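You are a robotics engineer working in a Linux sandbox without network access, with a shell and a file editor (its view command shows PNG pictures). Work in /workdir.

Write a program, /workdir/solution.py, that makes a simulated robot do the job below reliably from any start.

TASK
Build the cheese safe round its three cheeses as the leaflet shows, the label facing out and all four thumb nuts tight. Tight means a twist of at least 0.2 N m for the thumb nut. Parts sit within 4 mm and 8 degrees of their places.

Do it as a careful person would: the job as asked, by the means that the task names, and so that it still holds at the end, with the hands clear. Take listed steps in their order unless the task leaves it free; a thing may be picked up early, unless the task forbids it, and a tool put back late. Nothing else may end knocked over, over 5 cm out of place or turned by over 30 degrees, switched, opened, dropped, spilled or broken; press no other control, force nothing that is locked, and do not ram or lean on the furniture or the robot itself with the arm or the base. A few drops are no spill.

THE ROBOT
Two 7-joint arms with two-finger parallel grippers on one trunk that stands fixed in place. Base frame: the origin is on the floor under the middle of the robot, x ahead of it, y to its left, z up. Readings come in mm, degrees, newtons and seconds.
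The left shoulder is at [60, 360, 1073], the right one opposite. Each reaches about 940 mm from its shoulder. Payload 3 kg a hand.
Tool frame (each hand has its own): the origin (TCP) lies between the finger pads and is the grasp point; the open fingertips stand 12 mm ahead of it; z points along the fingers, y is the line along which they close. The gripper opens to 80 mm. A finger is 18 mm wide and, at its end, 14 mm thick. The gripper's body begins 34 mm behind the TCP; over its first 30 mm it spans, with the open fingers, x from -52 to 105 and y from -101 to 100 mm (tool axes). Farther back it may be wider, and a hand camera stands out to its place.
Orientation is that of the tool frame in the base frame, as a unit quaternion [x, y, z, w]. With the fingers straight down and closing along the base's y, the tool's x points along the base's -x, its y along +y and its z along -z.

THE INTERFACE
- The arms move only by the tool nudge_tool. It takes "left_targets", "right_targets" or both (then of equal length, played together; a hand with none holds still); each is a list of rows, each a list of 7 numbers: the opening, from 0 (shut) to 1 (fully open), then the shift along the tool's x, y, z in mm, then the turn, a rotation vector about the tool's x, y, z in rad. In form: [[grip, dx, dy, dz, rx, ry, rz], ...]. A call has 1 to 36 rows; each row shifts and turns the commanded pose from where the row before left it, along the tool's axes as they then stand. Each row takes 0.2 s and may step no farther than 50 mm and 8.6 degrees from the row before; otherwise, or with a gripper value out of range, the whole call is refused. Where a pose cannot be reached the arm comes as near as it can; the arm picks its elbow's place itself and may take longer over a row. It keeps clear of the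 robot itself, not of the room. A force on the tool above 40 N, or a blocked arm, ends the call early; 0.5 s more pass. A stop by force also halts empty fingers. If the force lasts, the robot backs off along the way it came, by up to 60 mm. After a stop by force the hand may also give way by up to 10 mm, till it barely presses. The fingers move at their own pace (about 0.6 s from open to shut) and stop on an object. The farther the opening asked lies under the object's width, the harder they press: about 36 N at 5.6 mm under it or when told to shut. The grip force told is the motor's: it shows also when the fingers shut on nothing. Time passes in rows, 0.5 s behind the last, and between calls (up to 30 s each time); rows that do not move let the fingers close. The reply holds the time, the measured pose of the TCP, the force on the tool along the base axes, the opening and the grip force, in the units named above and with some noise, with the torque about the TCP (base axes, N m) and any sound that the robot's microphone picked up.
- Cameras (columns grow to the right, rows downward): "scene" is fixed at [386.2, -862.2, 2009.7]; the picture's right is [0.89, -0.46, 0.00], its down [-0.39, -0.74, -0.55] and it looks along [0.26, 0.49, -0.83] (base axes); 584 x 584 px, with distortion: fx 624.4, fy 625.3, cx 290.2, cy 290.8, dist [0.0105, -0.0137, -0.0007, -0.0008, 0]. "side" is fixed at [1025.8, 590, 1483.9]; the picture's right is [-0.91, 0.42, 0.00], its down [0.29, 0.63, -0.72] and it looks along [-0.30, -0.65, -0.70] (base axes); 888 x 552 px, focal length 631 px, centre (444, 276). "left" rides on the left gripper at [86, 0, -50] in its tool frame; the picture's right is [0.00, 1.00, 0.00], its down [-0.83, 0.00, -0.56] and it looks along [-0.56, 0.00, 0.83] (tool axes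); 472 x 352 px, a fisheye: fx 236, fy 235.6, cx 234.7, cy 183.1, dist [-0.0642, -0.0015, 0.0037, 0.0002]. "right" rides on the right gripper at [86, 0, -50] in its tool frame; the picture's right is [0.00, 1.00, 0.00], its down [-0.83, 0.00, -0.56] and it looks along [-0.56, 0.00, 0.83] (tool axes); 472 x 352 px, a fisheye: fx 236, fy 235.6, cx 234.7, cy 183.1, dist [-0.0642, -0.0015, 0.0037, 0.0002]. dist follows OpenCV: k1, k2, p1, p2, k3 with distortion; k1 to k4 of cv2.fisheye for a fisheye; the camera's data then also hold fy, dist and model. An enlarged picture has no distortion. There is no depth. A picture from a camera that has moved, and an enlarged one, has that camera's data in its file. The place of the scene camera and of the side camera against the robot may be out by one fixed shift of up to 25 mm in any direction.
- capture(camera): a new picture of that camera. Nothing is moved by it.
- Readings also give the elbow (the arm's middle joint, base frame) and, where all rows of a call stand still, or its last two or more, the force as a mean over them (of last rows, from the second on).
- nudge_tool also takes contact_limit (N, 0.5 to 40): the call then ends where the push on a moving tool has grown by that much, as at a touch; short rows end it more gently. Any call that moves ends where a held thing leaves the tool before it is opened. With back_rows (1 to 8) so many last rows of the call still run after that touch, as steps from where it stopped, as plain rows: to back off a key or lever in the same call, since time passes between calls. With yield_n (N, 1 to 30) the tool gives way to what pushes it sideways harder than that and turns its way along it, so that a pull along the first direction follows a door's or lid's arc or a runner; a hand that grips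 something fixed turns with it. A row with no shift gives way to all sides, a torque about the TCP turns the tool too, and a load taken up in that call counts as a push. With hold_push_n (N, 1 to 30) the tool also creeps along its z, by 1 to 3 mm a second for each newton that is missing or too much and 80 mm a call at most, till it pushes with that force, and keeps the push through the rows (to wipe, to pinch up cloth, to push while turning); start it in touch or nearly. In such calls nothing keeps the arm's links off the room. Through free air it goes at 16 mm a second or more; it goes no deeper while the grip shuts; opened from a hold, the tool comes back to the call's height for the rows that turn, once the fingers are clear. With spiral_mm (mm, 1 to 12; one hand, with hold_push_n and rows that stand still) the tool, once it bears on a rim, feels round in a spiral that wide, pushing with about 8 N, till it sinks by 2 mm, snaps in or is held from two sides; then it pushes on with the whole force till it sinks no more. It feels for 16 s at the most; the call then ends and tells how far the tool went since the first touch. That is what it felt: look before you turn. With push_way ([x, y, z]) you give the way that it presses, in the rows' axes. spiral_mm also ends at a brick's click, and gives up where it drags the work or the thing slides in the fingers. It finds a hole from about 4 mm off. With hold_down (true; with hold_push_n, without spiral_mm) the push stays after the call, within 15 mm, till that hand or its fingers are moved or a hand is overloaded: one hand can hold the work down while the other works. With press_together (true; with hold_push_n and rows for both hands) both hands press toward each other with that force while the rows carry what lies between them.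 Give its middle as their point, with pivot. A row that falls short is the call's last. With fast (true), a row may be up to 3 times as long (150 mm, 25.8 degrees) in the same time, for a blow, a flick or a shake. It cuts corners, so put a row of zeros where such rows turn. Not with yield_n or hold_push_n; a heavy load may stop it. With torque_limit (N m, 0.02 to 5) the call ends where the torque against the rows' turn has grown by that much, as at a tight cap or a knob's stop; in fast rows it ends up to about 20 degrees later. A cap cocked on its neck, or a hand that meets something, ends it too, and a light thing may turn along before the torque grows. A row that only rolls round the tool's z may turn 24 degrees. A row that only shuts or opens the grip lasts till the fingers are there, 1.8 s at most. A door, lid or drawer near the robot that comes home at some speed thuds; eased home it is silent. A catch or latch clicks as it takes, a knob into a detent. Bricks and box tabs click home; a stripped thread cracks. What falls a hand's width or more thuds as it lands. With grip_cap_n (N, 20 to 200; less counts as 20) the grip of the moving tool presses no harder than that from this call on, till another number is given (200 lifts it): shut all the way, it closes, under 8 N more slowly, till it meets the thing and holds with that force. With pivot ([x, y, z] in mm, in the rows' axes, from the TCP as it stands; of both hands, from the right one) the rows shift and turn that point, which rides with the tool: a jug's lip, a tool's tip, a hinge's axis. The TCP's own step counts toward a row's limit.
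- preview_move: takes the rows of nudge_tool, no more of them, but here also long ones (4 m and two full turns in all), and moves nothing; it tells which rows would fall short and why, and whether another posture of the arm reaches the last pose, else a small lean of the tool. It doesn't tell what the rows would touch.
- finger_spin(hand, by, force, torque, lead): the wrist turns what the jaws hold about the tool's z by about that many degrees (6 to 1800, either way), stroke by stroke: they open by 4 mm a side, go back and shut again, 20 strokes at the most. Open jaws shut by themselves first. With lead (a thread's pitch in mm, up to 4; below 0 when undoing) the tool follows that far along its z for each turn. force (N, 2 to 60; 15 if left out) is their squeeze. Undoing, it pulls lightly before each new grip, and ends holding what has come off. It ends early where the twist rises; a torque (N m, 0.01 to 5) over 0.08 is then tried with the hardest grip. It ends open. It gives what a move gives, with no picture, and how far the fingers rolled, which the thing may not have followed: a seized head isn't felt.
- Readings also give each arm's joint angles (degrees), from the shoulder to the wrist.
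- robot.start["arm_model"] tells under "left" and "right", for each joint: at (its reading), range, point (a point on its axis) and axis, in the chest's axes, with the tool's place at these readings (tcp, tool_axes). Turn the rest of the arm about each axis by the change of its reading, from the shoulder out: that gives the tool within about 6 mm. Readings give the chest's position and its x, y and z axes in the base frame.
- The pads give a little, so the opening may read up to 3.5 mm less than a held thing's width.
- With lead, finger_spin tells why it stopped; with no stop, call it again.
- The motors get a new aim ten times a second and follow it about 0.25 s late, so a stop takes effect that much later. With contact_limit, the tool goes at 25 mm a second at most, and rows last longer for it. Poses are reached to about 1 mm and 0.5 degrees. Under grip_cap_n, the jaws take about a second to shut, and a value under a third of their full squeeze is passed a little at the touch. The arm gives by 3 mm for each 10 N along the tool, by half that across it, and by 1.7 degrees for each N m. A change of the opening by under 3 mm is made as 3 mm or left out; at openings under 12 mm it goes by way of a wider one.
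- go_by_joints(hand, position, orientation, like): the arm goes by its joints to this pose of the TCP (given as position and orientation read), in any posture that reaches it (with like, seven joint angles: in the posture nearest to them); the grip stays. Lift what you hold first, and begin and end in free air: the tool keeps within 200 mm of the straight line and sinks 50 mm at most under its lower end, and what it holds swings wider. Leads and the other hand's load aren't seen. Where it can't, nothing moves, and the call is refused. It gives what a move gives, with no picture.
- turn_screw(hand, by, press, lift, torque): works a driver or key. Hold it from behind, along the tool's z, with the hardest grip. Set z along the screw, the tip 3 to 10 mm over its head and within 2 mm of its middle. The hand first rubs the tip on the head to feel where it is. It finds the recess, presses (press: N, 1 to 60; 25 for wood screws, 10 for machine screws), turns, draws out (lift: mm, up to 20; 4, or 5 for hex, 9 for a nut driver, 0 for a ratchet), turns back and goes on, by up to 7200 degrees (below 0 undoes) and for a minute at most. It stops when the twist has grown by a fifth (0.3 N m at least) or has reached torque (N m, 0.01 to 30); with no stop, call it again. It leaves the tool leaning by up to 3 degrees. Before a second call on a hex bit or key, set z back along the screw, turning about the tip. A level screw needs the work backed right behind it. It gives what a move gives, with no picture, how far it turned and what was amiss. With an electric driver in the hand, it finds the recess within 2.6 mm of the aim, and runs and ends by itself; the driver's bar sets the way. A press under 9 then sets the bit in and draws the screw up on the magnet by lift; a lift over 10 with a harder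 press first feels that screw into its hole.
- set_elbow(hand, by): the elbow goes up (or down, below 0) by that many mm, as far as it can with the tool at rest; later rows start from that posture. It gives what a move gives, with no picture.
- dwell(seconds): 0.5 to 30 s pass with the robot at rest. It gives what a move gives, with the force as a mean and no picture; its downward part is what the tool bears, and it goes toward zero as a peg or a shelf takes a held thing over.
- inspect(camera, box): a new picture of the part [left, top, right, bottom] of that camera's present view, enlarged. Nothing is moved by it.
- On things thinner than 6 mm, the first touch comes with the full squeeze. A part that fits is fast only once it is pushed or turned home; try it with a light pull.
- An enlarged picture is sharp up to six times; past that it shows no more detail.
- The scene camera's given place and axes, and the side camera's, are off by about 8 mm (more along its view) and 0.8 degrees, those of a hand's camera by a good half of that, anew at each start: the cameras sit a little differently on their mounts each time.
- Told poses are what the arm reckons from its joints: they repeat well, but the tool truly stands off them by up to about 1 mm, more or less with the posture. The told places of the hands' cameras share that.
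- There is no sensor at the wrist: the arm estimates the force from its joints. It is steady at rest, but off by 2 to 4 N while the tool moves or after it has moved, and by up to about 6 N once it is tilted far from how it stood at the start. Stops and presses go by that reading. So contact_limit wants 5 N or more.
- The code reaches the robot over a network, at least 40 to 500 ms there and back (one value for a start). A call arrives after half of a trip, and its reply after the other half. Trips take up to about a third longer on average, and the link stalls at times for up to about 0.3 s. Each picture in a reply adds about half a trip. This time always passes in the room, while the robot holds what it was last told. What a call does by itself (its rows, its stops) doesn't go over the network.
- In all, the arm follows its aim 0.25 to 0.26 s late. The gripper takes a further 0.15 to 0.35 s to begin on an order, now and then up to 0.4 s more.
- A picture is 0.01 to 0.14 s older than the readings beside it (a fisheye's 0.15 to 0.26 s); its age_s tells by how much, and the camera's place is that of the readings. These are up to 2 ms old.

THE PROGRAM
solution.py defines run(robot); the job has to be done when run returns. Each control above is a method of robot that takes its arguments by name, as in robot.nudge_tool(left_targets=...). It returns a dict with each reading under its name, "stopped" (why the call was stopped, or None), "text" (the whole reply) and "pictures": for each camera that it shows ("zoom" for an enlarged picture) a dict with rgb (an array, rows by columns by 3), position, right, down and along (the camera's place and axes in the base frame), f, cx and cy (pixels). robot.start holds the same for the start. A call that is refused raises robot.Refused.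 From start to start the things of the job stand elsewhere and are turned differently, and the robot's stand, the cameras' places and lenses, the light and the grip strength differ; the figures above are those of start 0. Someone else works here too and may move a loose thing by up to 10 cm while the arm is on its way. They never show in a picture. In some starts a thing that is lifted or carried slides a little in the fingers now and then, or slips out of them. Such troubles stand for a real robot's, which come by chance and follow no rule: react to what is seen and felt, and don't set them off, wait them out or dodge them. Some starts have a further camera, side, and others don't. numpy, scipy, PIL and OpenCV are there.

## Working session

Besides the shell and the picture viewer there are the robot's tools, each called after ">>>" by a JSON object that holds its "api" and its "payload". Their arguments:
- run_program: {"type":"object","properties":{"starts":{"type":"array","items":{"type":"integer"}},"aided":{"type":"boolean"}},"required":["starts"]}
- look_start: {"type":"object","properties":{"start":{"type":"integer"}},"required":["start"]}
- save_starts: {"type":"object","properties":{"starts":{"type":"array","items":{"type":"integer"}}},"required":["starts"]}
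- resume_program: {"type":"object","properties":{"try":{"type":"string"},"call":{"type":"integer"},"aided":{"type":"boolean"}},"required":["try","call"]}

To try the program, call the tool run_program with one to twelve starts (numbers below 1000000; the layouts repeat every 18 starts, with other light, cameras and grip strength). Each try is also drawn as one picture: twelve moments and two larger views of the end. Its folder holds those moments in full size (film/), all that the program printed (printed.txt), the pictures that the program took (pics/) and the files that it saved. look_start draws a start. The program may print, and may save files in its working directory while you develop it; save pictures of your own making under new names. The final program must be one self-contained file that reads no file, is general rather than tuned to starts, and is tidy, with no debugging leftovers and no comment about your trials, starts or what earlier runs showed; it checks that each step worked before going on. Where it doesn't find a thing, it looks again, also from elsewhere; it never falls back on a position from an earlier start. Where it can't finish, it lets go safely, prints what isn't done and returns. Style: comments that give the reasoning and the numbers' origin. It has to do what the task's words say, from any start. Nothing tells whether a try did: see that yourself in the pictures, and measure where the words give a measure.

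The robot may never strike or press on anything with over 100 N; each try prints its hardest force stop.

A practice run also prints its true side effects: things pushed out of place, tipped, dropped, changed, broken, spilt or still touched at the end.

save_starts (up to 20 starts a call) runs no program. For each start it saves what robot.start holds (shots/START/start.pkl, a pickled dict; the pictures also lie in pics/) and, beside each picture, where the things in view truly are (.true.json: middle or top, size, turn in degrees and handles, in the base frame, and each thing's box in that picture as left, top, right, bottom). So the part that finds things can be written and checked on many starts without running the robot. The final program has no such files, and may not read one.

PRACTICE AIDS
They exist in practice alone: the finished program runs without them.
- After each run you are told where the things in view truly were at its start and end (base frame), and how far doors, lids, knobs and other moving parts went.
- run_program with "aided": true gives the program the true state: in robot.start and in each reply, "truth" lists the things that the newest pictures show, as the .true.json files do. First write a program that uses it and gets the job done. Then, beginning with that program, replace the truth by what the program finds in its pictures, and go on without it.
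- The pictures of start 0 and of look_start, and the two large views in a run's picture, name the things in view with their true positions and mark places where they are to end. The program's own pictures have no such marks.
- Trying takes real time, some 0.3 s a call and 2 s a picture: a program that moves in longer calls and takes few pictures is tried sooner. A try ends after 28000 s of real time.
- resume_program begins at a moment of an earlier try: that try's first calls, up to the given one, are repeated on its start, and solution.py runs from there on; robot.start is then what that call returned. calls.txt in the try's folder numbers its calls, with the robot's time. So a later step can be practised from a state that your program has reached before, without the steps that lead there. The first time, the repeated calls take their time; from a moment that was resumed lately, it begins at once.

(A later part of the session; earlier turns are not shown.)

```bash
cd /workdir/dev; sed -n 1,400p builder.py
```

```text
# ----------------------------------------------------------------------------
# Grips
# ----------------------------------------------------------------------------

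NUT_HOLD = 15.0     # the TCP's height over a nut's underside
# The same for the cheeses, with their widths there: low down, where the cone is nearly upright too.
CHEESE_HOLDS = {"goat cheese": (15, 44.8), "washed cheese": (16, 44), "ashed cheese": (17, 42)}


def roof_grips():
    """By the handle. Where the arm is too short for that the hand leans; the light roof turns with the pads."""
    return [Grip(tool_pose(0, 0, 27, yaw, 0, lean), 16, 19, hover=70, drawback=abs(lean),
                 settled=tool_pose(0, 0, 27, yaw))
            for lean in (0, 3, -3, 6, -6, 9, -9, 12, -12) for yaw in (0, 180)]


def rim_grips():
    """One finger in the base's recess, one outside its long edge. Off the middle,
    away from the camera's side, so that the camera clears the rod."""
    return [Grip(tool_pose(-side * along, 69.7 * edge, 27.5, 90 - 90 * side), 46.6, 5, hover=60)
            for along in (15, 22, 30) for side in (-1, 1) for edge in (-1, 1)]


def rack_grips():
    """By an end bar, 11 mm towards the camera, so that the rod passes between the hand's body and the camera."""
    return [Grip(tool_pose(82 * end, 11 * side, 25.5, 90 * side), 8, 15, hover=70)
            for end in (-1, 1) for side in (-1, 1)]


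def cheese_grips(kind):
    """A little towards the rack's middle, which keeps the hand's body off the rods, or farther, past the posts.
    A cheese is round, so the hand may come from any side; squarely across the slate is best."""
    height, width = CHEESE_HOLDS[kind]
    depth = SHAPES[kind].high[2] - height + 12
    return [Grip(turn("z", about) @ tool_pose(-inward * np.sign(CHEESES[kind]), 0, height, yaw), width, depth,
                 hover=depth + 25, drawback=abs(about) / 10 + 4 * inward, shut=width - 3.5)
            for inward in (3, 7) for about in range(-90, 90, 15) for yaw in (0, 180)]


def post_grips():
    """At the very top, so that the hand's body stays 4 mm over the rod when the post is home."""
    return [Grip(tool_pose(0, 0, POST_HEIGHT - 8, yaw), 26, 20) for yaw in (0, 90, 180, 270)]


def corner_grips(panel):
    """A top corner, with the hand tilted back in the panel's plane. That reaches
    farther, and leaves the top rail free for the other hand."""
    half = panel.shape.high[0]
    return [Grip(tool_pose(end * (half - inward), 0, PANEL_HEIGHT - 0.8 * inward, 90 - 90 * end, -tilt), 6,
                 1.3 * inward + 12, drawback=(12 - inward) + abs(tilt - 45) / 5, margin=12 if panel.has_fallen else 6.5)
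            for end in (-1, 1) for inward in (12, 9, 6) for tilt in (35, 45, 55, 65)]


def rail_grip(panel, end):
    """The top rail, upright, so near one end that the camera looks down on that end's face."""
    return Grip(tool_pose(end * (panel.shape.high[0] - 42), 0, PANEL_HEIGHT - 8, 90 - 90 * end), 6, 20)


def nut_grips():
    """The fingertips end 3 mm over the nut's underside. It has no front, so its own x is taken along the tool's."""
    return [Grip(tool_pose(0, 0, NUT_HOLD, yaw), 25, 15, settled=tool_pose(0, 0, NUT_HOLD, 0))
            for yaw in range(0, 360, 15)]


class RightingGrip(Grip):
    """Only good for standing a part up."""


def righting_grips(part):
    """For a toppled post, nut or cheese: the fingers close level and across its axis, and stop short of the table.
    The nearer the hand is to that axis, the less it has to tilt to stand the part up."""
    if part.kind in CHEESE_HOLDS:
        height, width = CHEESE_HOLDS[part.kind]
        heights, short, shut = [height], 3, width - 3.5
    else:
        heights, width, short, shut = ([118, 108], 26, 5, 0) if part.kind == "post" else ([6], 25, 7, 0)
    up = part.pose[2, :3]
    level = np.degrees(np.arctan2(up[1], up[0])) + 90
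    abouts = range(0, 180, 30) if up[2] < -0.95 else [level if part.shape.is_round else 90 * round(level / 90)]
    return [RightingGrip(turn("z", about) @ tool_pose(0, 0, height, yaw, tilt) @ shift(z=-short), width,
                         0.7 * width + 8, hover=0.7 * width + 33, drawback=abs(tilt) / 2, shut=shut)
            for tilt in sorted(range(-175, 185, 10), key=abs) for about in abouts for yaw in (90, 270) for height in heights]


def pressing_grips(panel):
    """The tips of the open fingers on a rail or a stile of a panel that lies; on the lowest, if it is propped up."""
    half = panel.shape.high[0]
    spots = apply(panel.pose, [(0, 0, 7), (half - 10, 0, 60), (0, 0, RAIL + 7), (10 - half, 0, 60)]) + 15 * UP
    return [Grip(inverse(panel.pose) @ tool_pose(*spot, yaw_of(panel.pose) + 90 * (i + 1) + about), 47, 0)
            for i, spot in enumerate(spots) if spot[2] < spots[:, 2].min() + 7 for about in (0, 180)]


# ----------------------------------------------------------------------------
# The job
# ----------------------------------------------------------------------------

CHEESES = {"goat cheese": -52, "ashed cheese": 0, "washed cheese": 52}     # along the rack, as the leaflet shows
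# Each panel with the rods that it stands between. The front is the base's -y side.
WALLS = [("long panel", ((-95, 70), (95, 70))), ("short panel", ((95, -70), (95, 70))),
         ("short panel", ((-95, -70), (-95, 70))), ("labelled panel", ((-95, -70), (95, -70)))]
POST_YAWS = {(-95, -70): 0, (95, -70): 90, (95, 70): 180, (-95, 70): 270}     # both grooves face along the walls

# All fits have about 1 mm of play. Where a part lands on a rim, these steps to the side are tried in turn.
SIDESTEPS = [(0, 0), (0, 0), (0.7, 0.7), (-0.7, -0.7), (0.7, -0.7), (-0.7, 0.7), (1.3, 0), (-1.3, 0), (0, 1.3), (0, -1.3)]
GROOVE_STEPS = [0, 0, 1.2, -1.2, 0.5, -0.5, 2.3, -2.3]

# A panel goes in one corner at a time. Each stage names the corner that it tests (0 near, 1 far) and its
# poses: the near corner's distance from its groove's floor, its depth, and how much higher the far corner is.
# Backing the near end against its groove's floor gives the far corner all of the play.
ENTRY = [(0, [(2.5, 4, 10)]), (1, [(-0.2, 4, 7), (-0.3, 7, 1.5)]), (1, [(0.3, 15, 0.5)])]

PITCH = 1.0         # of the rods' M6 thread
STROKE = 280.0      # what the wrist can turn through, with 15 degrees to spare at each end
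TIGHT = 0.2         # N m, as the task asks


def slide_goal(panel):
    """A panel that lies flat can't be pinched. Its goal is the table's front edge before the left arm, with the grip
    at a top corner 35 mm out in the air. If it is propped up, it first goes 70 mm downhill, off its prop."""
    slope = panel.pose[:2, 1] * np.sign(panel.pose[2, 1])
    if np.linalg.norm(slope) > np.sin(np.radians(7)):
        aim = panel.middle[:2] + 70 * slope / np.linalg.norm(slope)
        return lambda carried, yaws: 20 * (np.linalg.norm(carried(panel.shape.middle)[..., :2] - aim, axis=-1) - 8).clip(0)
    grip = min(corner_grips(panel), key=lambda grip: grip.drawback - (panel.pose @ grip.pose)[2, 1])
    fingers = (panel.pose @ grip.pose)[:3, 2]
    heading = np.degrees(np.arctan2(fingers[1], fingers[0])) - yaw_of(panel.pose)

    def goal_cost(carried, yaws):
        x, y, _ = np.moveaxis(carried(grip.pose[:3, 3]), -1, 0)
        misses = np.abs(x - TABLE_AREA[0][0] + 35) - 6, np.abs(y - 210) - 210, np.abs(wrap(yaws + heading)) - 15
        return 20 * np.clip(misses, 0, None).sum(0)

    return goal_cost


class Builder(Bench):
    def __init__(self, robot):
        super().__init__(robot)
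        self.surveys = 0
        self.shaken = False     # has something come down near the cheeses?
        self.label_side = -1    # the sign of y on the labelled panel's outer face

    def steps(self):
        steps = [("look round", self.survey), ("clear the roof out of the way", self.park_roof),
                 ("bring the base within reach", self.fetch_base), ("rack", self.fit_rack),
                 ("slide the base to the work place", self.slide_to_work)]
        steps += [(kind, partial(self.set_cheese, kind)) for kind in CHEESES]
        steps += [(f"post {i + 1}", partial(self.set_post, rod)) for i, rod in enumerate(RODS)]
        steps += [(kind, partial(self.set_panel, kind, rods)) for kind, rods in WALLS]
        steps += [("roof", self.set_roof)]
        steps += [(f"nut {i + 1}", partial(self.set_nut, rod)) for i, rod in enumerate(RODS)]
        return steps

    def carry_out(self, step):
        """A step takes up from wherever its part is, so after a mishap it can simply be begun again."""
        for attempt in range(10):
            try:
                if attempt:
                    self.get_clear()
                    self.shaken |= any(np.linalg.norm((part.middle - self.base.place)[:2]) < 250 for part in self.lost)
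                    self.find_lost()
                self.take_posture(self.right)
                step()
                break
            except Mishap as mishap:
                print(f"Starting the step again: {mishap}.")
        else:
            raise Failure("it went wrong ten times")
        # Once a wall stands, the hand can't get at the cheeses any more.
        if self.shaken and not any(part.kind in PANELS for part in self.built()):
            self.shaken = False
            self.carry_out(self.check_cheeses)

    # -- what is where

    def find(self, kind, views, count=1, foot=0.0):
        """Add so many parts of this kind, standing `foot` mm over the table, to the known ones."""
        for pose, _ in candidates(views, SHAPES[kind], *TABLE_AREA, count + 8, shift(z=foot)):
            part = Part(kind, pose)
            if overlaps(part, self.parts):
                continue
            reach = 14 if kind in PANELS else 6     # a panel's top says little about where it ends
            support = fit(best_views(part, views), {part: freedom(part)}, self.parts, reach)[part]
            if support > 0.4 and not overlaps(part, self.parts):
                self.parts.append(part)
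                if len(self.all_of(kind)) == count:
                    return
        raise Mishap(f"a {kind} is not to be seen")

    def survey(self):
        """Each new attempt looks from other places."""
        self.parts, views, sightings = [], [], []
        jog = np.array([-8, 30, 0, 10]) * (-1) ** self.surveys * ((self.surveys + 1) // 2)
        self.surveys += 1
        for arm in self.arms:
            arm.camera.mount = nominal_mount()
        for stances in LOOK_ROUND:
            views += self.look_from(np.array(stances) + jog)
            if not self.parts:
                for view in views:
                    learn_table_tone(view)
                for kind in ("base", "roof"):
                    found = candidates(views[1:], SHAPES[kind], *TABLE_AREA, 1)
                    if not found:
                        raise Mishap(f"the {kind} is not to be seen")
                    self.parts.append(Part(kind, nearest_turn(found[0][0], -90, 180)))
            for view in views[-2:]:
                for part in self.parts:
                    seen = apply(view.seen_pose(part), part.shape.points)
                    if view.shows(seen).mean() > 0.7 and np.linalg.norm(seen, axis=1).mean() < 520:
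                        arm = getattr(self, view.camera.hand)
                        sightings.append(sighting(self.enlarged(arm, apply(part.pose, part.shape.points), 15), part))
        cameras = [trace.view.camera for trace in calibrate(filter(None, sightings))]
        if min(cameras.count(arm.camera) for arm in self.arms) < 2:
            raise Mishap("too little was seen to tell how the cameras sit")
        for kind, count, foot in [("rack", 1, 0), ("slate", 1, 0), *[(cheese, 1, SLATE_TOP) for cheese in CHEESES],
                                  ("post", 4, 0), ("nut", 4, 0), ("labelled panel", 1, STAND_FLOOR),
                                  ("long panel", 1, STAND_FLOOR)]:
            self.find(kind, views, count, foot)
        # The short panels, half hidden, stand in the stand's two inner slots; each is looked at again before use.
        first, last = self.all_of(*PANELS)
        last.pose = nearest_turn(last.pose, yaw_of(first.pose), 180)
        self.parts += [Part("short panel", between(first.pose, last.pose, share)) for share in (1 / 3, 2 / 3)]
        for cheese in self.all_of(*CHEESES):
            cheese.pose = nearest_turn(placed(*cheese.place, yaw_of(self.all_of("slate")[0].pose)), -90, 180)
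        self.parts += [Part("stand", panel.pose @ shift(z=-STAND_FLOOR)) for panel in self.all_of(*PANELS)]

    # -- step 1: the base, where the right arm reaches all four rods

    def park_roof(self):
        """The base has to pass where the roof lies. The roof waits at the table's
        right end, crosswise, with its middle 60 mm inside the edge."""
        arm = self.right
        roof = self.fetch("roof", roof_grips())
        self.lift(arm, 15)
        cloud = self.cloud()
        spots = [placed(x, TABLE_AREA[0][1] + 60, TABLE, yaw) for x in range(680, 780, 30) for yaw in (0, 180)]
        self.put_down(arm, max(spots, key=lambda spot: clearance(self.tool_for(arm, spot), 16, cloud, roof)
                               - abs(arm.twist(self.tool_for(arm, spot))) / 5))

    def slide_base(self, grip, goal_cost):
        """With the fingers shut on the base or its rack."""
        arm, base = self.right, self.base
        moves = slide_route(arm, base, grip, self.cloud([base, *self.built()]), 0, np.arange(-45, 46, 5), goal_cost)
        if moves is None:
            raise Failure("there is no way to slide the base to where the arm can work on it")
        hold = inverse(arm.aim) @ base.pose
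        try:
            self.move({arm: [move @ arm.aim for move in moves[::-2][::-1]]}, step=30, settle=1)
        finally:
            base.pose = arm.pose @ hold
            base.pose = placed(*base.place[:2], TABLE, yaw_of(base.pose))
            self.follow(base)

    def rack_seat(self, grip, spare):
        """The rack's seat, turned either way, at which the arm can keep this grip; None if there is none."""
        seats = placed(0, 0, FLOOR, 0), placed(0, 0, FLOOR, 180)
        return next((seat for seat in seats if self.right.reaches(self.base.pose @ seat @ grip.pose, spare)), None)

    def fetch_base(self):
        arm, base = self.right, self.base

        def goal_cost(carried, yaws):
            spare = np.max([arm.spare_reach(carried(grip.pose[:3, 3])) for grip in rack_grips()], 0)
            return np.where(spare > 35, 0, np.inf)

        for _ in range(3):
            if any(self.rack_seat(grip, 20) is not None for grip in rack_grips()):
                return
            grip = self.take(arm, base, rim_grips())
            if not grip:
                raise Failure("the base is out of reach")
            self.leave(arm)
            self.slide_base(grip, goal_cost)
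            self.let_go(arm)
            self.check_base(arm)
        raise Failure("the base doesn't come along")

    # -- setting parts in

    def loose(self, kind):
        return [part for part in self.all_of(kind) if part.seat is None]

    def on_base(self, part):
        return (np.abs(apply(inverse(self.base.pose), self.pose_of(part)[:3, 3])[:2]) < self.base.shape.high[:2]).all()

    def check_base(self, arm):
        """See where the base is now; under the roof it is hidden, and the roof tells instead."""
        self.base.pose = placed(*self.base.place[:2], TABLE, yaw_of(self.base.pose))
        self.follow(self.base)
        board = next((part for part in self.built() if part.kind == "roof"), self.base)
        if not (self.look(arm, board) or self.look(arm, board, reach=18)):
            self.lost.append(board)
            raise Mishap("the base isn't where it was")
        self.follow(board)

    def is_ready(self, arm, kind):
        return arm is self.right and arm.held.kind == kind and not isinstance(arm.grip, RightingGrip)

    def fetch(self, kind, grips):
        """Get a part of this kind into the right hand, and clear of what bore it. The left hand
        passes on, over the table, what lies too far; what has toppled is stood up first."""
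        for _ in range(10):
            for arm in self.arms:
                if arm.held and not self.is_ready(arm, kind):
                    self.put_down(arm, self.free_spot(arm))
            if self.right.held:
                return self.right.held
            parts = sorted(self.loose(kind), key=lambda part: np.linalg.norm(part.place - self.base.place))
            choices = ((arm, part, righting_grips(part) if part.has_fallen else grips)
                       for arm in (self.right, self.left) for part in parts)
            choice = next((choice for choice in choices if self.best_grip(*choice)), None)
            if choice is None:
                raise Failure(f"no {kind} can be taken where it is")
            arm, part, _ = choice
            self.take_posture(arm)
            if self.take(*choice):
                if self.on_base(part):
                    self.withdraw(arm)
                self.lift(arm, 24 if kind == "post" else 15)    # over the nuts, and the slate
        raise Mishap(f"no {kind} came to hand")

    def bring_over(self, seat, height, see_hold=True, see_base=True):
        """Hold the part `height` mm over its seat, by pictures of how it sits in the fingers and of the base."""
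        arm = self.right
        for _ in range(3):
            before = self.tool_for(arm, self.base.pose @ seat, height)
            self.travel(arm, before)
            if see_hold:
                self.check_hold(arm)
            if see_base:
                self.check_base(arm)
            distance, angle = gap(before, self.tool_for(arm, self.base.pose @ seat, height))
            if distance < 3 and angle < 2:
                return

    def lower(self, goal):
        """Slide the held part down its guides. A stop may be no more than a rub, so it gets three tries."""
        arm = self.right
        for _ in range(3):
            if self.feel(arm, goal) < 2.5:
                return
            self.lift(arm, 3)
        raise Mishap(f"the {arm.held.kind} sticks on its way down")

    def ease_in(self, target, above, below, may_swing):
        """Lower the held part from `above` to `below` mm over the target. Where it lands on a rim
        instead, the hand feels that or the part swings in the fingers: try again a little to the side.
        Returns the target as it was met."""
        arm = self.right
        for sidestep in SIDESTEPS:
            aim = target @ shift(*sidestep)
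            self.move({arm: [self.tool_for(arm, aim, above)]}, settle=1)
            touched, hold = self.feel(arm, self.tool_for(arm, aim, below), 6.0, 1.5) > 4, arm.held.pose
            swung = may_swing and not touched and self.check_hold(arm, SWUNG) > 1.5
            arm.held.pose = hold
            if not touched and not swung:
                return aim
            self.lift(arm, above - below + 8 if may_swing else 3)
            if may_swing:
                self.check_hold(arm)
        raise Mishap(f"the {arm.held.kind} doesn't go in")

    def see_seated(self, part, seat, viewpoint):
        """See that the part has stayed in its seat; from a second side, if in doubt.
        Along the line of sight a picture is good to about 1.5 mm."""
        arm = self.right
        for pose in (viewpoint, raised(viewpoint, 110) @ turn("z", 50 * np.sign(arm.twist(viewpoint)))):
            if gap(arm.aim, pose)[0] > 1:
                self.travel(arm, arm.within_reach(pose))
            part.pose = self.base.pose @ seat
            seen = self.look(arm, part, sigma=STANDING_ROUND if part.shape.is_round else SEATED)
            distance, angle = gap(part.pose, self.base.pose @ seat)
            if seen and distance < 3.5 and angle < 5:
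                return
            if part.kind != "roof":     # which hides the base
                self.check_base(arm)
        raise Mishap(f"the {part.kind} doesn't sit right")

    def release(self, seat):
        arm, part = self.right, self.right.held
        self.let_go(arm)
        self.see_seated(part, seat, arm.aim)
        part.seat = seat

    # -- step 2: the rack

    def fit_rack(self):
        arm, rack = self.right, self.all_of("rack")[0]
        if arm.held and self.rack_seat(arm.grip, 8) is None:
            self.put_down(arm, rack.home)       # the base has been moved
        if not arm.held:
            self.fetch_base()
            rack.pose = nearest_turn(rack.pose, yaw_of(self.base.pose), 180)
        grips = [grip for grip in rack_grips() if self.rack_seat(grip, 15) is not None]
        for grip in grips:
            grip.drawback = abs(yaw_of(self.rack_seat(grip, 15))) / 10     # it is turned round only if need be
        self.fetch("rack", grips)
```

```bash
cd /workdir/dev; sed -n 400,820p builder.py
```

```text
        self.fetch("rack", grips)
        seat = self.rack_seat(arm.grip, 8)
        self.bring_over(seat, ROD_TOP)
        self.move({arm: [self.tool_for(arm, self.base.pose @ seat, 19)]}, step=25, settle=1)
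        self.check_hold(arm)
        self.check_base(arm)
        self.ease_in(self.base.pose @ seat, 9, -1, may_swing=True)
        self.release(seat)

    def slide_to_work(self):
        arm, rack = self.right, self.all_of("rack")[0]

        def spare_reach(carried):
            return np.min([arm.spare_reach(carried((*rod, ROD_TOP + POST_HEIGHT))) for rod in RODS], 0)

        def goal_cost(carried, yaws):
            spare = spare_reach(carried)
            return np.where(spare > 25, 4 * np.abs(wrap(yaws + 90)) + 3 * np.maximum(80 - spare, 0), np.inf)

        grip = self.take(arm, rack, rack_grips())
        if not grip:
            raise Failure("the rack's bar is out of reach")
        self.leave(arm)
        self.follow(rack)
        self.slide_base(Grip(rack.seat @ grip.pose, grip.width, grip.depth), goal_cost)
        self.let_go(arm)
        self.lift(arm, 100)
        self.check_base(arm)
        if spare_reach(partial(apply, self.base.pose)) < 15:
            raise Mishap("the base hasn't come along")

    # -- step 3: the cheeses

    def set_cheese(self, kind):
        """Each keeps the turn that it had on the slate, as far as the rods leave the hand room for that."""
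        arm = self.right
        self.fetch(kind, cheese_grips(kind))
        cloud = self.cloud()

        def cost(seat):
            tool = self.tool_for(arm, self.base.pose @ seat)
            cramped = clearance(tool, arm.grip.opening, cloud) < 1.5 or not arm.reaches(tool)
            return abs(yaw_of(seat)) + 1000 * cramped

        seat = min((placed(CHEESES[kind], 0, FLOOR + SLAT_TOP, yaw) for yaw in range(-180, 180, 15)), key=cost)
        self.bring_over(seat, 20)
        self.move({arm: [self.tool_for(arm, self.base.pose @ seat, 5)]})
        self.feel(arm, self.tool_for(arm, self.base.pose @ seat, -0.5), 6.0, 1.5)
        self.release(seat)

    def check_cheeses(self):
        """Look at those that have been set; one that has been pushed loses its seat and is set again."""
        arm = self.right
        for cheese in self.all_of(*CHEESES):
            if cheese.seat is not None:
                seat, cheese.seat = cheese.seat, None
                self.see_seated(cheese, seat, self.lookout(arm, self.base.pose @ tool_pose(seat[0, 3], 0, 110, 0)))
                cheese.seat = seat
            elif cheese.home is not None:
                self.set_cheese(cheese.kind)

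    # -- step 4: the posts

    def set_post(self, rod):
        arm, seat, mouth = self.right, placed(*rod, FLOOR, POST_YAWS[rod]), ROD_TOP - FLOOR
        self.fetch("post", [grip for grip in post_grips() if abs(arm.twist(self.base.pose @ seat @ grip.pose)) < 135])
        self.travel(arm, self.against_table(arm, self.tool_for(arm, self.base.pose @ seat, mouth + 28)))
        self.check_hold(arm)
        self.bring_over(seat, mouth + 14, see_hold=False)
        target = self.ease_in(self.base.pose @ seat, mouth + 3, mouth - 6, may_swing=False)
        self.lower(self.tool_for(arm, target, 12))
        self.stir_in(self.base.pose @ seat)
        self.release(seat)

    def stir_in(self, target):
        """The socket has less play than the rod, so the post often lands on its rim, 6 mm high. Lightly
        pressed, and swung round its top by a degree, its foot goes round the rod until it drops in."""
        arm = self.right
        for press in (0.6, 1.0, 0.3, 1.4, 0.6, 1.0):
            if self.feel(arm, self.tool_for(arm, target, -1.5), 6.0, 1.5) < 4:
                return
            pressed = self.tool_for(arm, target, self.pose_of(arm.held)[2, 3] - target[2, 3] - press)
            swings = [turn("z", way) @ turn("y", 1.0) @ turn("z", -way) for way in range(0, 540, 45)]
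            self.move({arm: [pressed @ swing for swing in swings] + [pressed]})
        raise Mishap("the post doesn't go into its socket")

    # -- steps 5 and 6: the panels

    def hand_over_pose(self, yaw):
        """The left hand's, with the panel turned like this and low over the barest place that both arms reach."""
        left, panel, cloud = self.left, self.left.held, self.cloud()
        room = room_map(cloud, ROOM)
        tools = [self.tool_for(left, placed(*spot, TABLE + 10, yaw)) for spot in lattice((680, -160), (780, -40), 20)]
        tools.sort(key=lambda tool: -room(apply(tool @ panel.pose, panel.shape.skin)).min())
        for height, tool in product(range(0, 200, 5), tools):
            tool = raised(tool, height)
            if (left.reaches(tool, 25) and clearance(tool, left.grip.opening, cloud, panel) > 8
                    and clearance(tool @ shift(z=-left.grip.hover), left.grip.opening, cloud) > 12):
                return tool
        raise Failure("there is no room to hand the panel over")

    def hand_over(self, panel):
        """The left hand holds the panel out, far end to the right, just over the table;
        the right one looks at its face and at its end, and takes it by the top rail."""
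        left, right = self.left, self.right
        end = -np.sign(left.grip.pose[0, 3])
        grip = rail_grip(panel, end)
        self.travel(left, self.hand_over_pose(-90 * end))
        self.leave(left)
        try:
            above = panel.pose @ grip.pose @ shift(z=-grip.hover)
            views = []
            for pose in (above @ shift(65, 25, -30) @ turn("z", 65), above):
                self.travel(right, pose, grip.opening, make_room=False)
                views.append(self.enlarged(right, apply(panel.pose, panel.shape.skin), 10))
            if fit(views, {panel: HELD_OUT}, self.in_room(), 16, FROM_AFAR)[panel] < 0.4:
                raise Mishap(f"the {panel.kind} can't be made out in the left hand")
            if panel.kind == "labelled panel":
                self.label_side = label_side(views[0], panel)
            self.reach_round(right, panel, grip)
            self.close_on(right, panel, grip)
        except Mishap:
            panel.pose, panel.hand, left.held = inverse(left.pose) @ panel.pose, left.name, panel
            raise
        self.let_go(left)

    def take_panel(self, panel):
        """Returns whether a hand has a grip on it. Only the left one comes in level, and only with its y up."""
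        def is_handy(arm, grip):
            _, y_up, z_up = (panel.pose @ grip.pose)[2, :3]
            return z_up < -0.4 or arm is self.left and y_up > 0.7

        choices = [(self.left, corner_grips(panel)), (self.right, [rail_grip(panel, -1), rail_grip(panel, 1)])]
        on_base = self.on_base(panel)
        for arm, grips in choices[::-1] if on_base else choices:
            grips = [grip for grip in grips if is_handy(arm, grip)]
            if arm is self.left and self.best_grip(arm, panel, grips):
                self.take_posture(arm, ELBOW_LEFT if panel.has_fallen else ELBOW_RIGHT, slack=5)
            if self.take(arm, panel, grips):
                panel.shape = SHAPES[panel.kind]
                self.feel(arm, arm.within_reach(raised(arm.aim, 160 if on_base else 32)), limit=10.0)
                return True
        return False

    def plan_slide(self, panel):
        """The arm, grip and moves that bring a toppled panel nearest to its goal. Loose nuts don't count, as they
        can be moved, nor does what it already lies on."""
        goal_cost, cloud = slide_goal(panel), self.cloud([panel, *self.loose("nut")])
        level = placed(*panel.middle[:2], TABLE, yaw_of(panel.pose))
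        extent = np.abs(apply(inverse(level) @ panel.pose, panel.shape.hull)).max(0)
        cloud = cloud[(np.abs(apply(inverse(level), cloud)) > extent + 8)[:, :2].any(1)]
        best, least = None, np.inf
        for arm, grip in product(self.arms, pressing_grips(panel)):
            moves = least > 0 and self.best_grip(arm, panel, [grip]) and slide_route(
                arm, panel, grip, cloud, 75, np.arange(-180, 181, 10), goal_cost)
            if moves and len(moves) > 1:
                end = moves[-1] @ panel.pose
                cost = goal_cost(partial(apply, end), yaw_of(end))
                if cost < least:
                    best, least = (arm, grip, moves), cost
        if best is None:
            raise Failure(f"the {panel.kind} can be neither taken nor slid where it is")
        return best

    def slide_panel(self, panel):
        """The pads grip wood better than the table does, so a panel that lies follows fingertips that press on it."""
        arm, grip, moves = self.plan_slide(panel)
        swept = np.vstack([apply(move @ panel.pose, panel.shape.skin) for move in moves])
        for nut in self.loose("nut"):
            for mover in self.right, self.left:
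                if room_map(swept, ROOM)(nut.place) < 22 and self.take(mover, nut, nut_grips()):
                    self.lift(mover, 15)
                    self.put_down(mover, self.free_spot(mover, swept))
                    break
        tool = panel.pose @ grip.pose
        self.take_posture(arm)
        self.travel(arm, raised(tool, 20), grip.opening)
        self.lost.append(panel)
        if not self.feel(arm, raised(tool, 6)):
            self.feel(arm, raised(tool, -10), step=1.0)
        hold = inverse(arm.pose) @ panel.pose
        self.play({arm: arm.rows([move @ arm.aim for move in moves], 15, 5)}, hold_push_n=10)
        panel.pose = arm.pose @ hold
        self.play({arm: arm.rows([raised(arm.aim, 40)], 20)})
        self.get_clear()
        self.find_lost()

    def fetch_panel(self, kind):
        """From the stand by way of the left hand; or from wherever it has ended up."""
        panel = min(self.loose(kind), key=lambda part: (part.home is None, np.linalg.norm(part.place - self.left.shoulder)))
        for arm in self.arms:
            if arm.held not in (None, panel):
                self.put_down(arm, self.free_spot(arm))
        slides = 0
        while not panel.hand and not self.take_panel(panel):
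            if not panel.has_fallen or slides == 6:
                raise Failure(f"the {kind} can't be taken where it is")
            self.slide_panel(panel)
            slides += 1
        if self.left.held:
            self.hand_over(panel)
        return panel

    def check_panel_hold(self):
        """Across the pads by its edges, between them by its end face. Returns that face as it looks now."""
        arm, panel = self.right, self.right.held
        view, before = self.view_of_held(arm), panel.pose
        fit([view], {panel: ACROSS_PADS}, reach=4)
        panel.pose = EndFace(view, panel).measured_pose()
        if panel.pose is None or fit([view], {panel: ACROSS_PADS}, reach=0)[panel] < 0.45:
            panel.pose = before
            raise Mishap(f"the {panel.kind} doesn't sit in the fingers as it did")
        return EndFace(view, panel)

    def wall(self, rods, seen=False):
        """A frame at the floor of the first rod's groove, level with the posts' tops, with x towards
        the other groove; on request from pictures, as each post has 1 mm of play on its rod."""
        arm = self.right
        tops = [Part("post top", self.base.pose @ placed(*rod, EAVES, POST_YAWS[rod])) for rod in rods]
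        for top in tops if seen else ():
            expected, view = top.pose, self.enlarged(arm, apply(top.pose, top.shape.skin), 8)
            if not view or fit([view], {top: IN_SOCKET}, [self.base, arm.held], 4)[top] < 0.7 or gap(expected, top.pose)[0] > 5:
                raise Mishap("a post's top can't be made out")
        near, far = (top.place + GROOVE * max(top.pose[:3, :2].T, key=lambda axis: axis @ (other.place - top.place))
                     for top, other in (tops, tops[::-1]))
        return placed(*near[:2], self.base.place[2] + EAVES, np.degrees(np.arctan2(*(far - near)[1::-1])))

    def tool_at_wall(self, wall, along, depth, rise=0.0, near=0.0, far=0.0):
        """Where the tool has to be for the held panel's lower corner on the camera's side to be `along` from
        its groove's floor and `depth` deep, the far corner `rise` higher, and the two `near` and `far` aside."""
        panel = self.right.held
        half, end = panel.shape.high[0], np.sign(panel.pose[0, 0])
        lie = turn("z", np.degrees((far - near) / (2 * half))) @ turn("y", -np.degrees(rise / (2 * half)))
        return wall @ shift(along, near, -depth) @ lie @ inverse(panel.pose @ placed(end * half, 0, 0, 90 + 90 * end))

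    def enter_grooves(self, rods, aside):
        """Returns the wall's frame and the sidesteps with which both corners went in."""
        arm, misses = self.right, [0, 0]
        while max(misses) < len(GROOVE_STEPS):
            # Right over its slot the panel would hide one of the posts, and the other would hide its foot.
            self.travel(arm, self.tool_at_wall(self.wall(rods), 1, -36, 0, aside, aside))
            face = self.check_panel_hold()
            self.check_base(arm)
            wall, sidesteps = self.wall(rods, seen=True), [GROOVE_STEPS[count] for count in misses]
            along, _, rise = ENTRY[0][1][0]
            self.move({arm: [self.tool_at_wall(wall, along, depth, rise, *sidesteps) for depth in (-36, -4)]}, settle=1)
            for corner, poses in ENTRY:
                # A corner that lands on a post swings the panel by 2 degrees or more; a rub, by a third of that.
                if any(self.feel(arm, self.tool_at_wall(wall, *pose, *sidesteps), 6.0, 1.5) > 1.5 for pose in poses) \
                        or EndFace(self.view_of_held(arm), arm.held).moved_since(face) > 0.5:
                    misses[corner] += 1
                    break
            else:
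                return wall, sidesteps
            self.feel(arm, raised(arm.aim, 50), limit=12.0)
        raise Mishap(f"the {arm.held.kind} doesn't find its grooves")

    def set_panel(self, kind, rods):
        arm, panel = self.right, self.fetch_panel(kind)
        middle = apply(self.base.pose, (*np.mean(rods, 0), DECK))
        outward = (middle - self.base.place) * (1, 1, 0)

        def drawback(rods):
            tool = self.tool_at_wall(self.wall(rods), 0, 0)
            label_inside = kind == "labelled panel" and self.label_side * (tool @ panel.pose)[:3, 1] @ outward < 0
            return abs(arm.twist(tool)) + 1000 * label_inside

        rods = min((rods, rods[::-1]), key=drawback)
        # The panel is measured beside its slot: outside, against the table, where the arm allows that.
        aside = 45 * np.sign(self.wall(rods)[:3, 1] @ outward)
        if not arm.is_at_ease(self.tool_at_wall(self.wall(rods), 1, -36, 0, aside, aside)):
            aside = -aside
        wall, sidesteps = self.enter_grooves(rods, aside)
        self.lower(self.tool_at_wall(wall, 0.8, EAVES - DECK - 4, 0, *sidesteps))
        if self.feel(arm, self.tool_at_wall(wall, 0.8, EAVES - DECK + 1, 0, *sidesteps), 6.0, 1.5) > 3.5:
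            raise Mishap(f"the {kind} doesn't reach the base")
        yaw = yaw_of(inverse(self.base.pose) @ self.pose_of(panel))
        seat = placed(*np.mean(rods, 0), DECK, 90 * round(yaw / 90))
        self.let_go(arm)
        heading = np.degrees(np.arctan2(outward[1], outward[0]))
        faces = [tool_pose(*middle[:2], TABLE + ROD_TOP + 40, heading + turned) for turned in (0, 30, -30, 50, -50)]
        self.see_seated(panel, seat, next(pose for pose in faces if abs(arm.twist(pose)) < 125))
        if kind == "labelled panel":
            self.label_side = label_side(self.enlarged(arm, apply(panel.pose, panel.shape.skin)), panel)
            if self.label_side * panel.pose[:3, 1] @ outward < 0:
                raise Mishap("the label faces inward")
        panel.seat = seat

    # -- step 7: the roof

    def set_roof(self):
        arm, seat, mouth = self.right, shift(z=EAVES), ROD_TOP - EAVES
        if arm.held or self.on_base(self.all_of("roof")[0]):
            self.put_down(arm, self.fetch("roof", roof_grips()).home)
        # The held roof hides everything, so the rods are looked at first, from where the hand will be.
        self.travel(arm, self.base.pose @ tool_pose(0, 0, ROD_TOP + 90, 0), 80)
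        self.check_base(arm)
        self.fetch("roof", roof_grips())
        seat = min((seat, seat @ turn("z", 180)),
                   key=lambda seat: abs(arm.twist(self.tool_for(arm, self.base.pose @ seat))))
        self.bring_over(seat, mouth + 14, see_base=False)
        target = self.ease_in(self.base.pose @ seat, mouth + 4, mouth - 8, may_swing=True)
        self.lower(self.tool_for(arm, target, 4))
        if self.feel(arm, self.tool_for(arm, target, -1.5), 6.0, 1.5) > 4:
            raise Mishap("the roof doesn't reach the posts")
        self.release(seat)

    # -- step 8: the nuts

    def is_on_rod(self, nut, rod):
        x, y, z = apply(inverse(self.base.pose), self.pose_of(nut)[:3, 3])
        return np.hypot(x - rod[0], y - rod[1]) < 8 and EAVES < z < ROD_TOP - 3

    def find_rod(self, rod):
        """Its tip, from two sides at right angles; the wrist ends wound back for the first stroke."""
        arm, tip = self.right, Part("rod end", self.base.pose @ shift(*rod, ROD_TOP))
        views = []
        for twist in (STROKE / 2 - 90, STROKE / 2):
            self.travel(arm, self.tool_for(arm, placed(*tip.place, arm.easy_yaw(tip.place) + twist), 22))
            views.append(self.enlarged(arm, apply(tip.pose, tip.shape.skin), 10))
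        if fit(views, {tip: STANDING_ROUND}, reach=5)[tip] < 0.5:
            raise Mishap("the rod's tip can't be made out")
        return placed(*tip.place, arm.easy_yaw(tip.place) + STROKE / 2)

    def start_nut(self, rod):
        """A nut slides 6 mm onto its rod before the thread takes. Set on the tip up to 2 mm off, it
        centres itself when it is turned under a light push."""
        arm = self.right
        for _ in range(3):
            nut = self.fetch("nut", nut_grips())
            place = apply(self.base.pose, (*rod, ROD_TOP))
            self.bring_over(placed(*rod, ROD_TOP, arm.easy_yaw(place) + STROKE / 2 - 90 - yaw_of(self.base.pose)), 22)
            if abs(nut.place[2] - NUT_HOLD) < 2:
                break
            # It has slid, and may hang askew: it is set on the roof, between the rod and the handle, and taken anew.
            spot = apply(self.base.pose, (0.55 * rod[0], 0.8 * rod[1], EAVES + ROOF))
            self.put_down(arm, placed(*spot, yaw_of(self.pose_of(nut))))
        else:
            raise Mishap("the nut keeps sliding in the fingers")
        tip = self.find_rod(rod)
        self.move({arm: [self.tool_for(arm, tip, 3)]}, settle=1)
        for way in (1, -1, 1):
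            self.feel(arm, raised(arm.aim, tip[2, 3] - 7 - (arm.aim @ nut.pose)[2, 3]), 6.0, 1.2)
            if self.pose_of(nut)[2, 3] < tip[2, 3] - 3.5:
                return nut
            self.play({arm: arm.rows([raised(arm.aim, -1.5)], 1.0) + arm.roll(way * STROKE)})
        raise Mishap("the nut doesn't go onto its rod")

    def stroke(self, nut, shut, degrees=STROKE, step=23.9):
        """Wind the wrist back with open fingers if need be, shut them, and turn the nut, following it down its
        thread. Once it is home the pads slip, at a twist that goes with their squeeze and can't harm the thread."""
        arm, rows = self.right, []
        if arm.twist(arm.aim) - degrees < -STROKE / 2 - 5:
            arm.opening = 33.0
            upright = tool_pose(*arm.aim[:2, 3], nut.place[2] + NUT_HOLD, yaw_of(arm.aim))
            rows = arm.still(1) + arm.rows([upright], 5.0) + arm.roll(arm.twist(arm.aim) - STROKE / 2)
        arm.opening = shut
        if self.play({arm: rows + arm.still(1)}, grip_cap_n=32) or not arm.pinches(arm.grip):
            raise Mishap("the nut isn't between the fingers")
        lead = min(PITCH * degrees / 360, nut.place[2] - self.base.place[2] - EAVES - ROOF)
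        stopped = self.play({arm: arm.rows([raised(arm.aim, -lead)], 1.0) + arm.roll(degrees, step) + arm.still(2)})
        nut.pose = shift(*arm.pose[:2, 3], nut.place[2] - lead)
        if stopped:
            raise Mishap(stopped)

    def felt_twist(self, nut):
        """The twist that the nut holds against a short turn, less the reading with open fingers. Friction in
        the wrist's joints hides a changing part of it, so the best of several tries counts."""
        arm, best = self.right, 0.0
        for _ in range(8):
            self.stroke(nut, 0.0, 6, 2)
            held = arm.moment[2]
            self.set_opening(arm, 33.0)
            best = max(best, held - arm.moment[2])
            if best >= TIGHT:
                break
        return best

    def set_nut(self, rod):
        arm = self.right
        nut = next((nut for nut in self.loose("nut") if self.is_on_rod(nut, rod)), None)
        if nut is None or not (arm.held or self.take(arm, nut, nut_grips())):
            nut = self.start_nut(rod)
        self.leave(arm)
        # Six turns, or eight strokes, bring it onto the roof. They are made with the lightest grip, the last with a firm one.
        twist = 0.0
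        for light_strokes in (8, 2, 2):
            if twist < TIGHT:
                for _ in range(light_strokes):
                    self.stroke(nut, 22.0)
                self.stroke(nut, 0.0, step=12)
                twist = max(twist, self.felt_twist(nut))
        if twist < TIGHT / 2:   # a free nut reads a quarter at most
            raise Mishap("the nut doesn't come tight")
        if twist < TIGHT:
            print(f"A nut has come to its stop, but only {twist:.2f} N m of its twist could be felt.")
        self.let_go(arm)
        self.check_base(arm)
        seat = shift(*rod, EAVES + ROOF)
        self.see_seated(nut, seat, arm.aim)
        nut.seat = seat


def run(robot):
    builder = Builder(robot)
    steps = builder.steps()
    for number, (name, step) in enumerate(steps):
        try:
            builder.carry_out(step)
        except Exception as error:      # whatever it was, nothing may stay in the hands
            print(f"Giving up at '{name}': {error}. Not done: {', '.join(name for name, _ in steps[number:])}.")
            break
    else:
        print("The cheese safe is built.")
    builder.stand_down()
```

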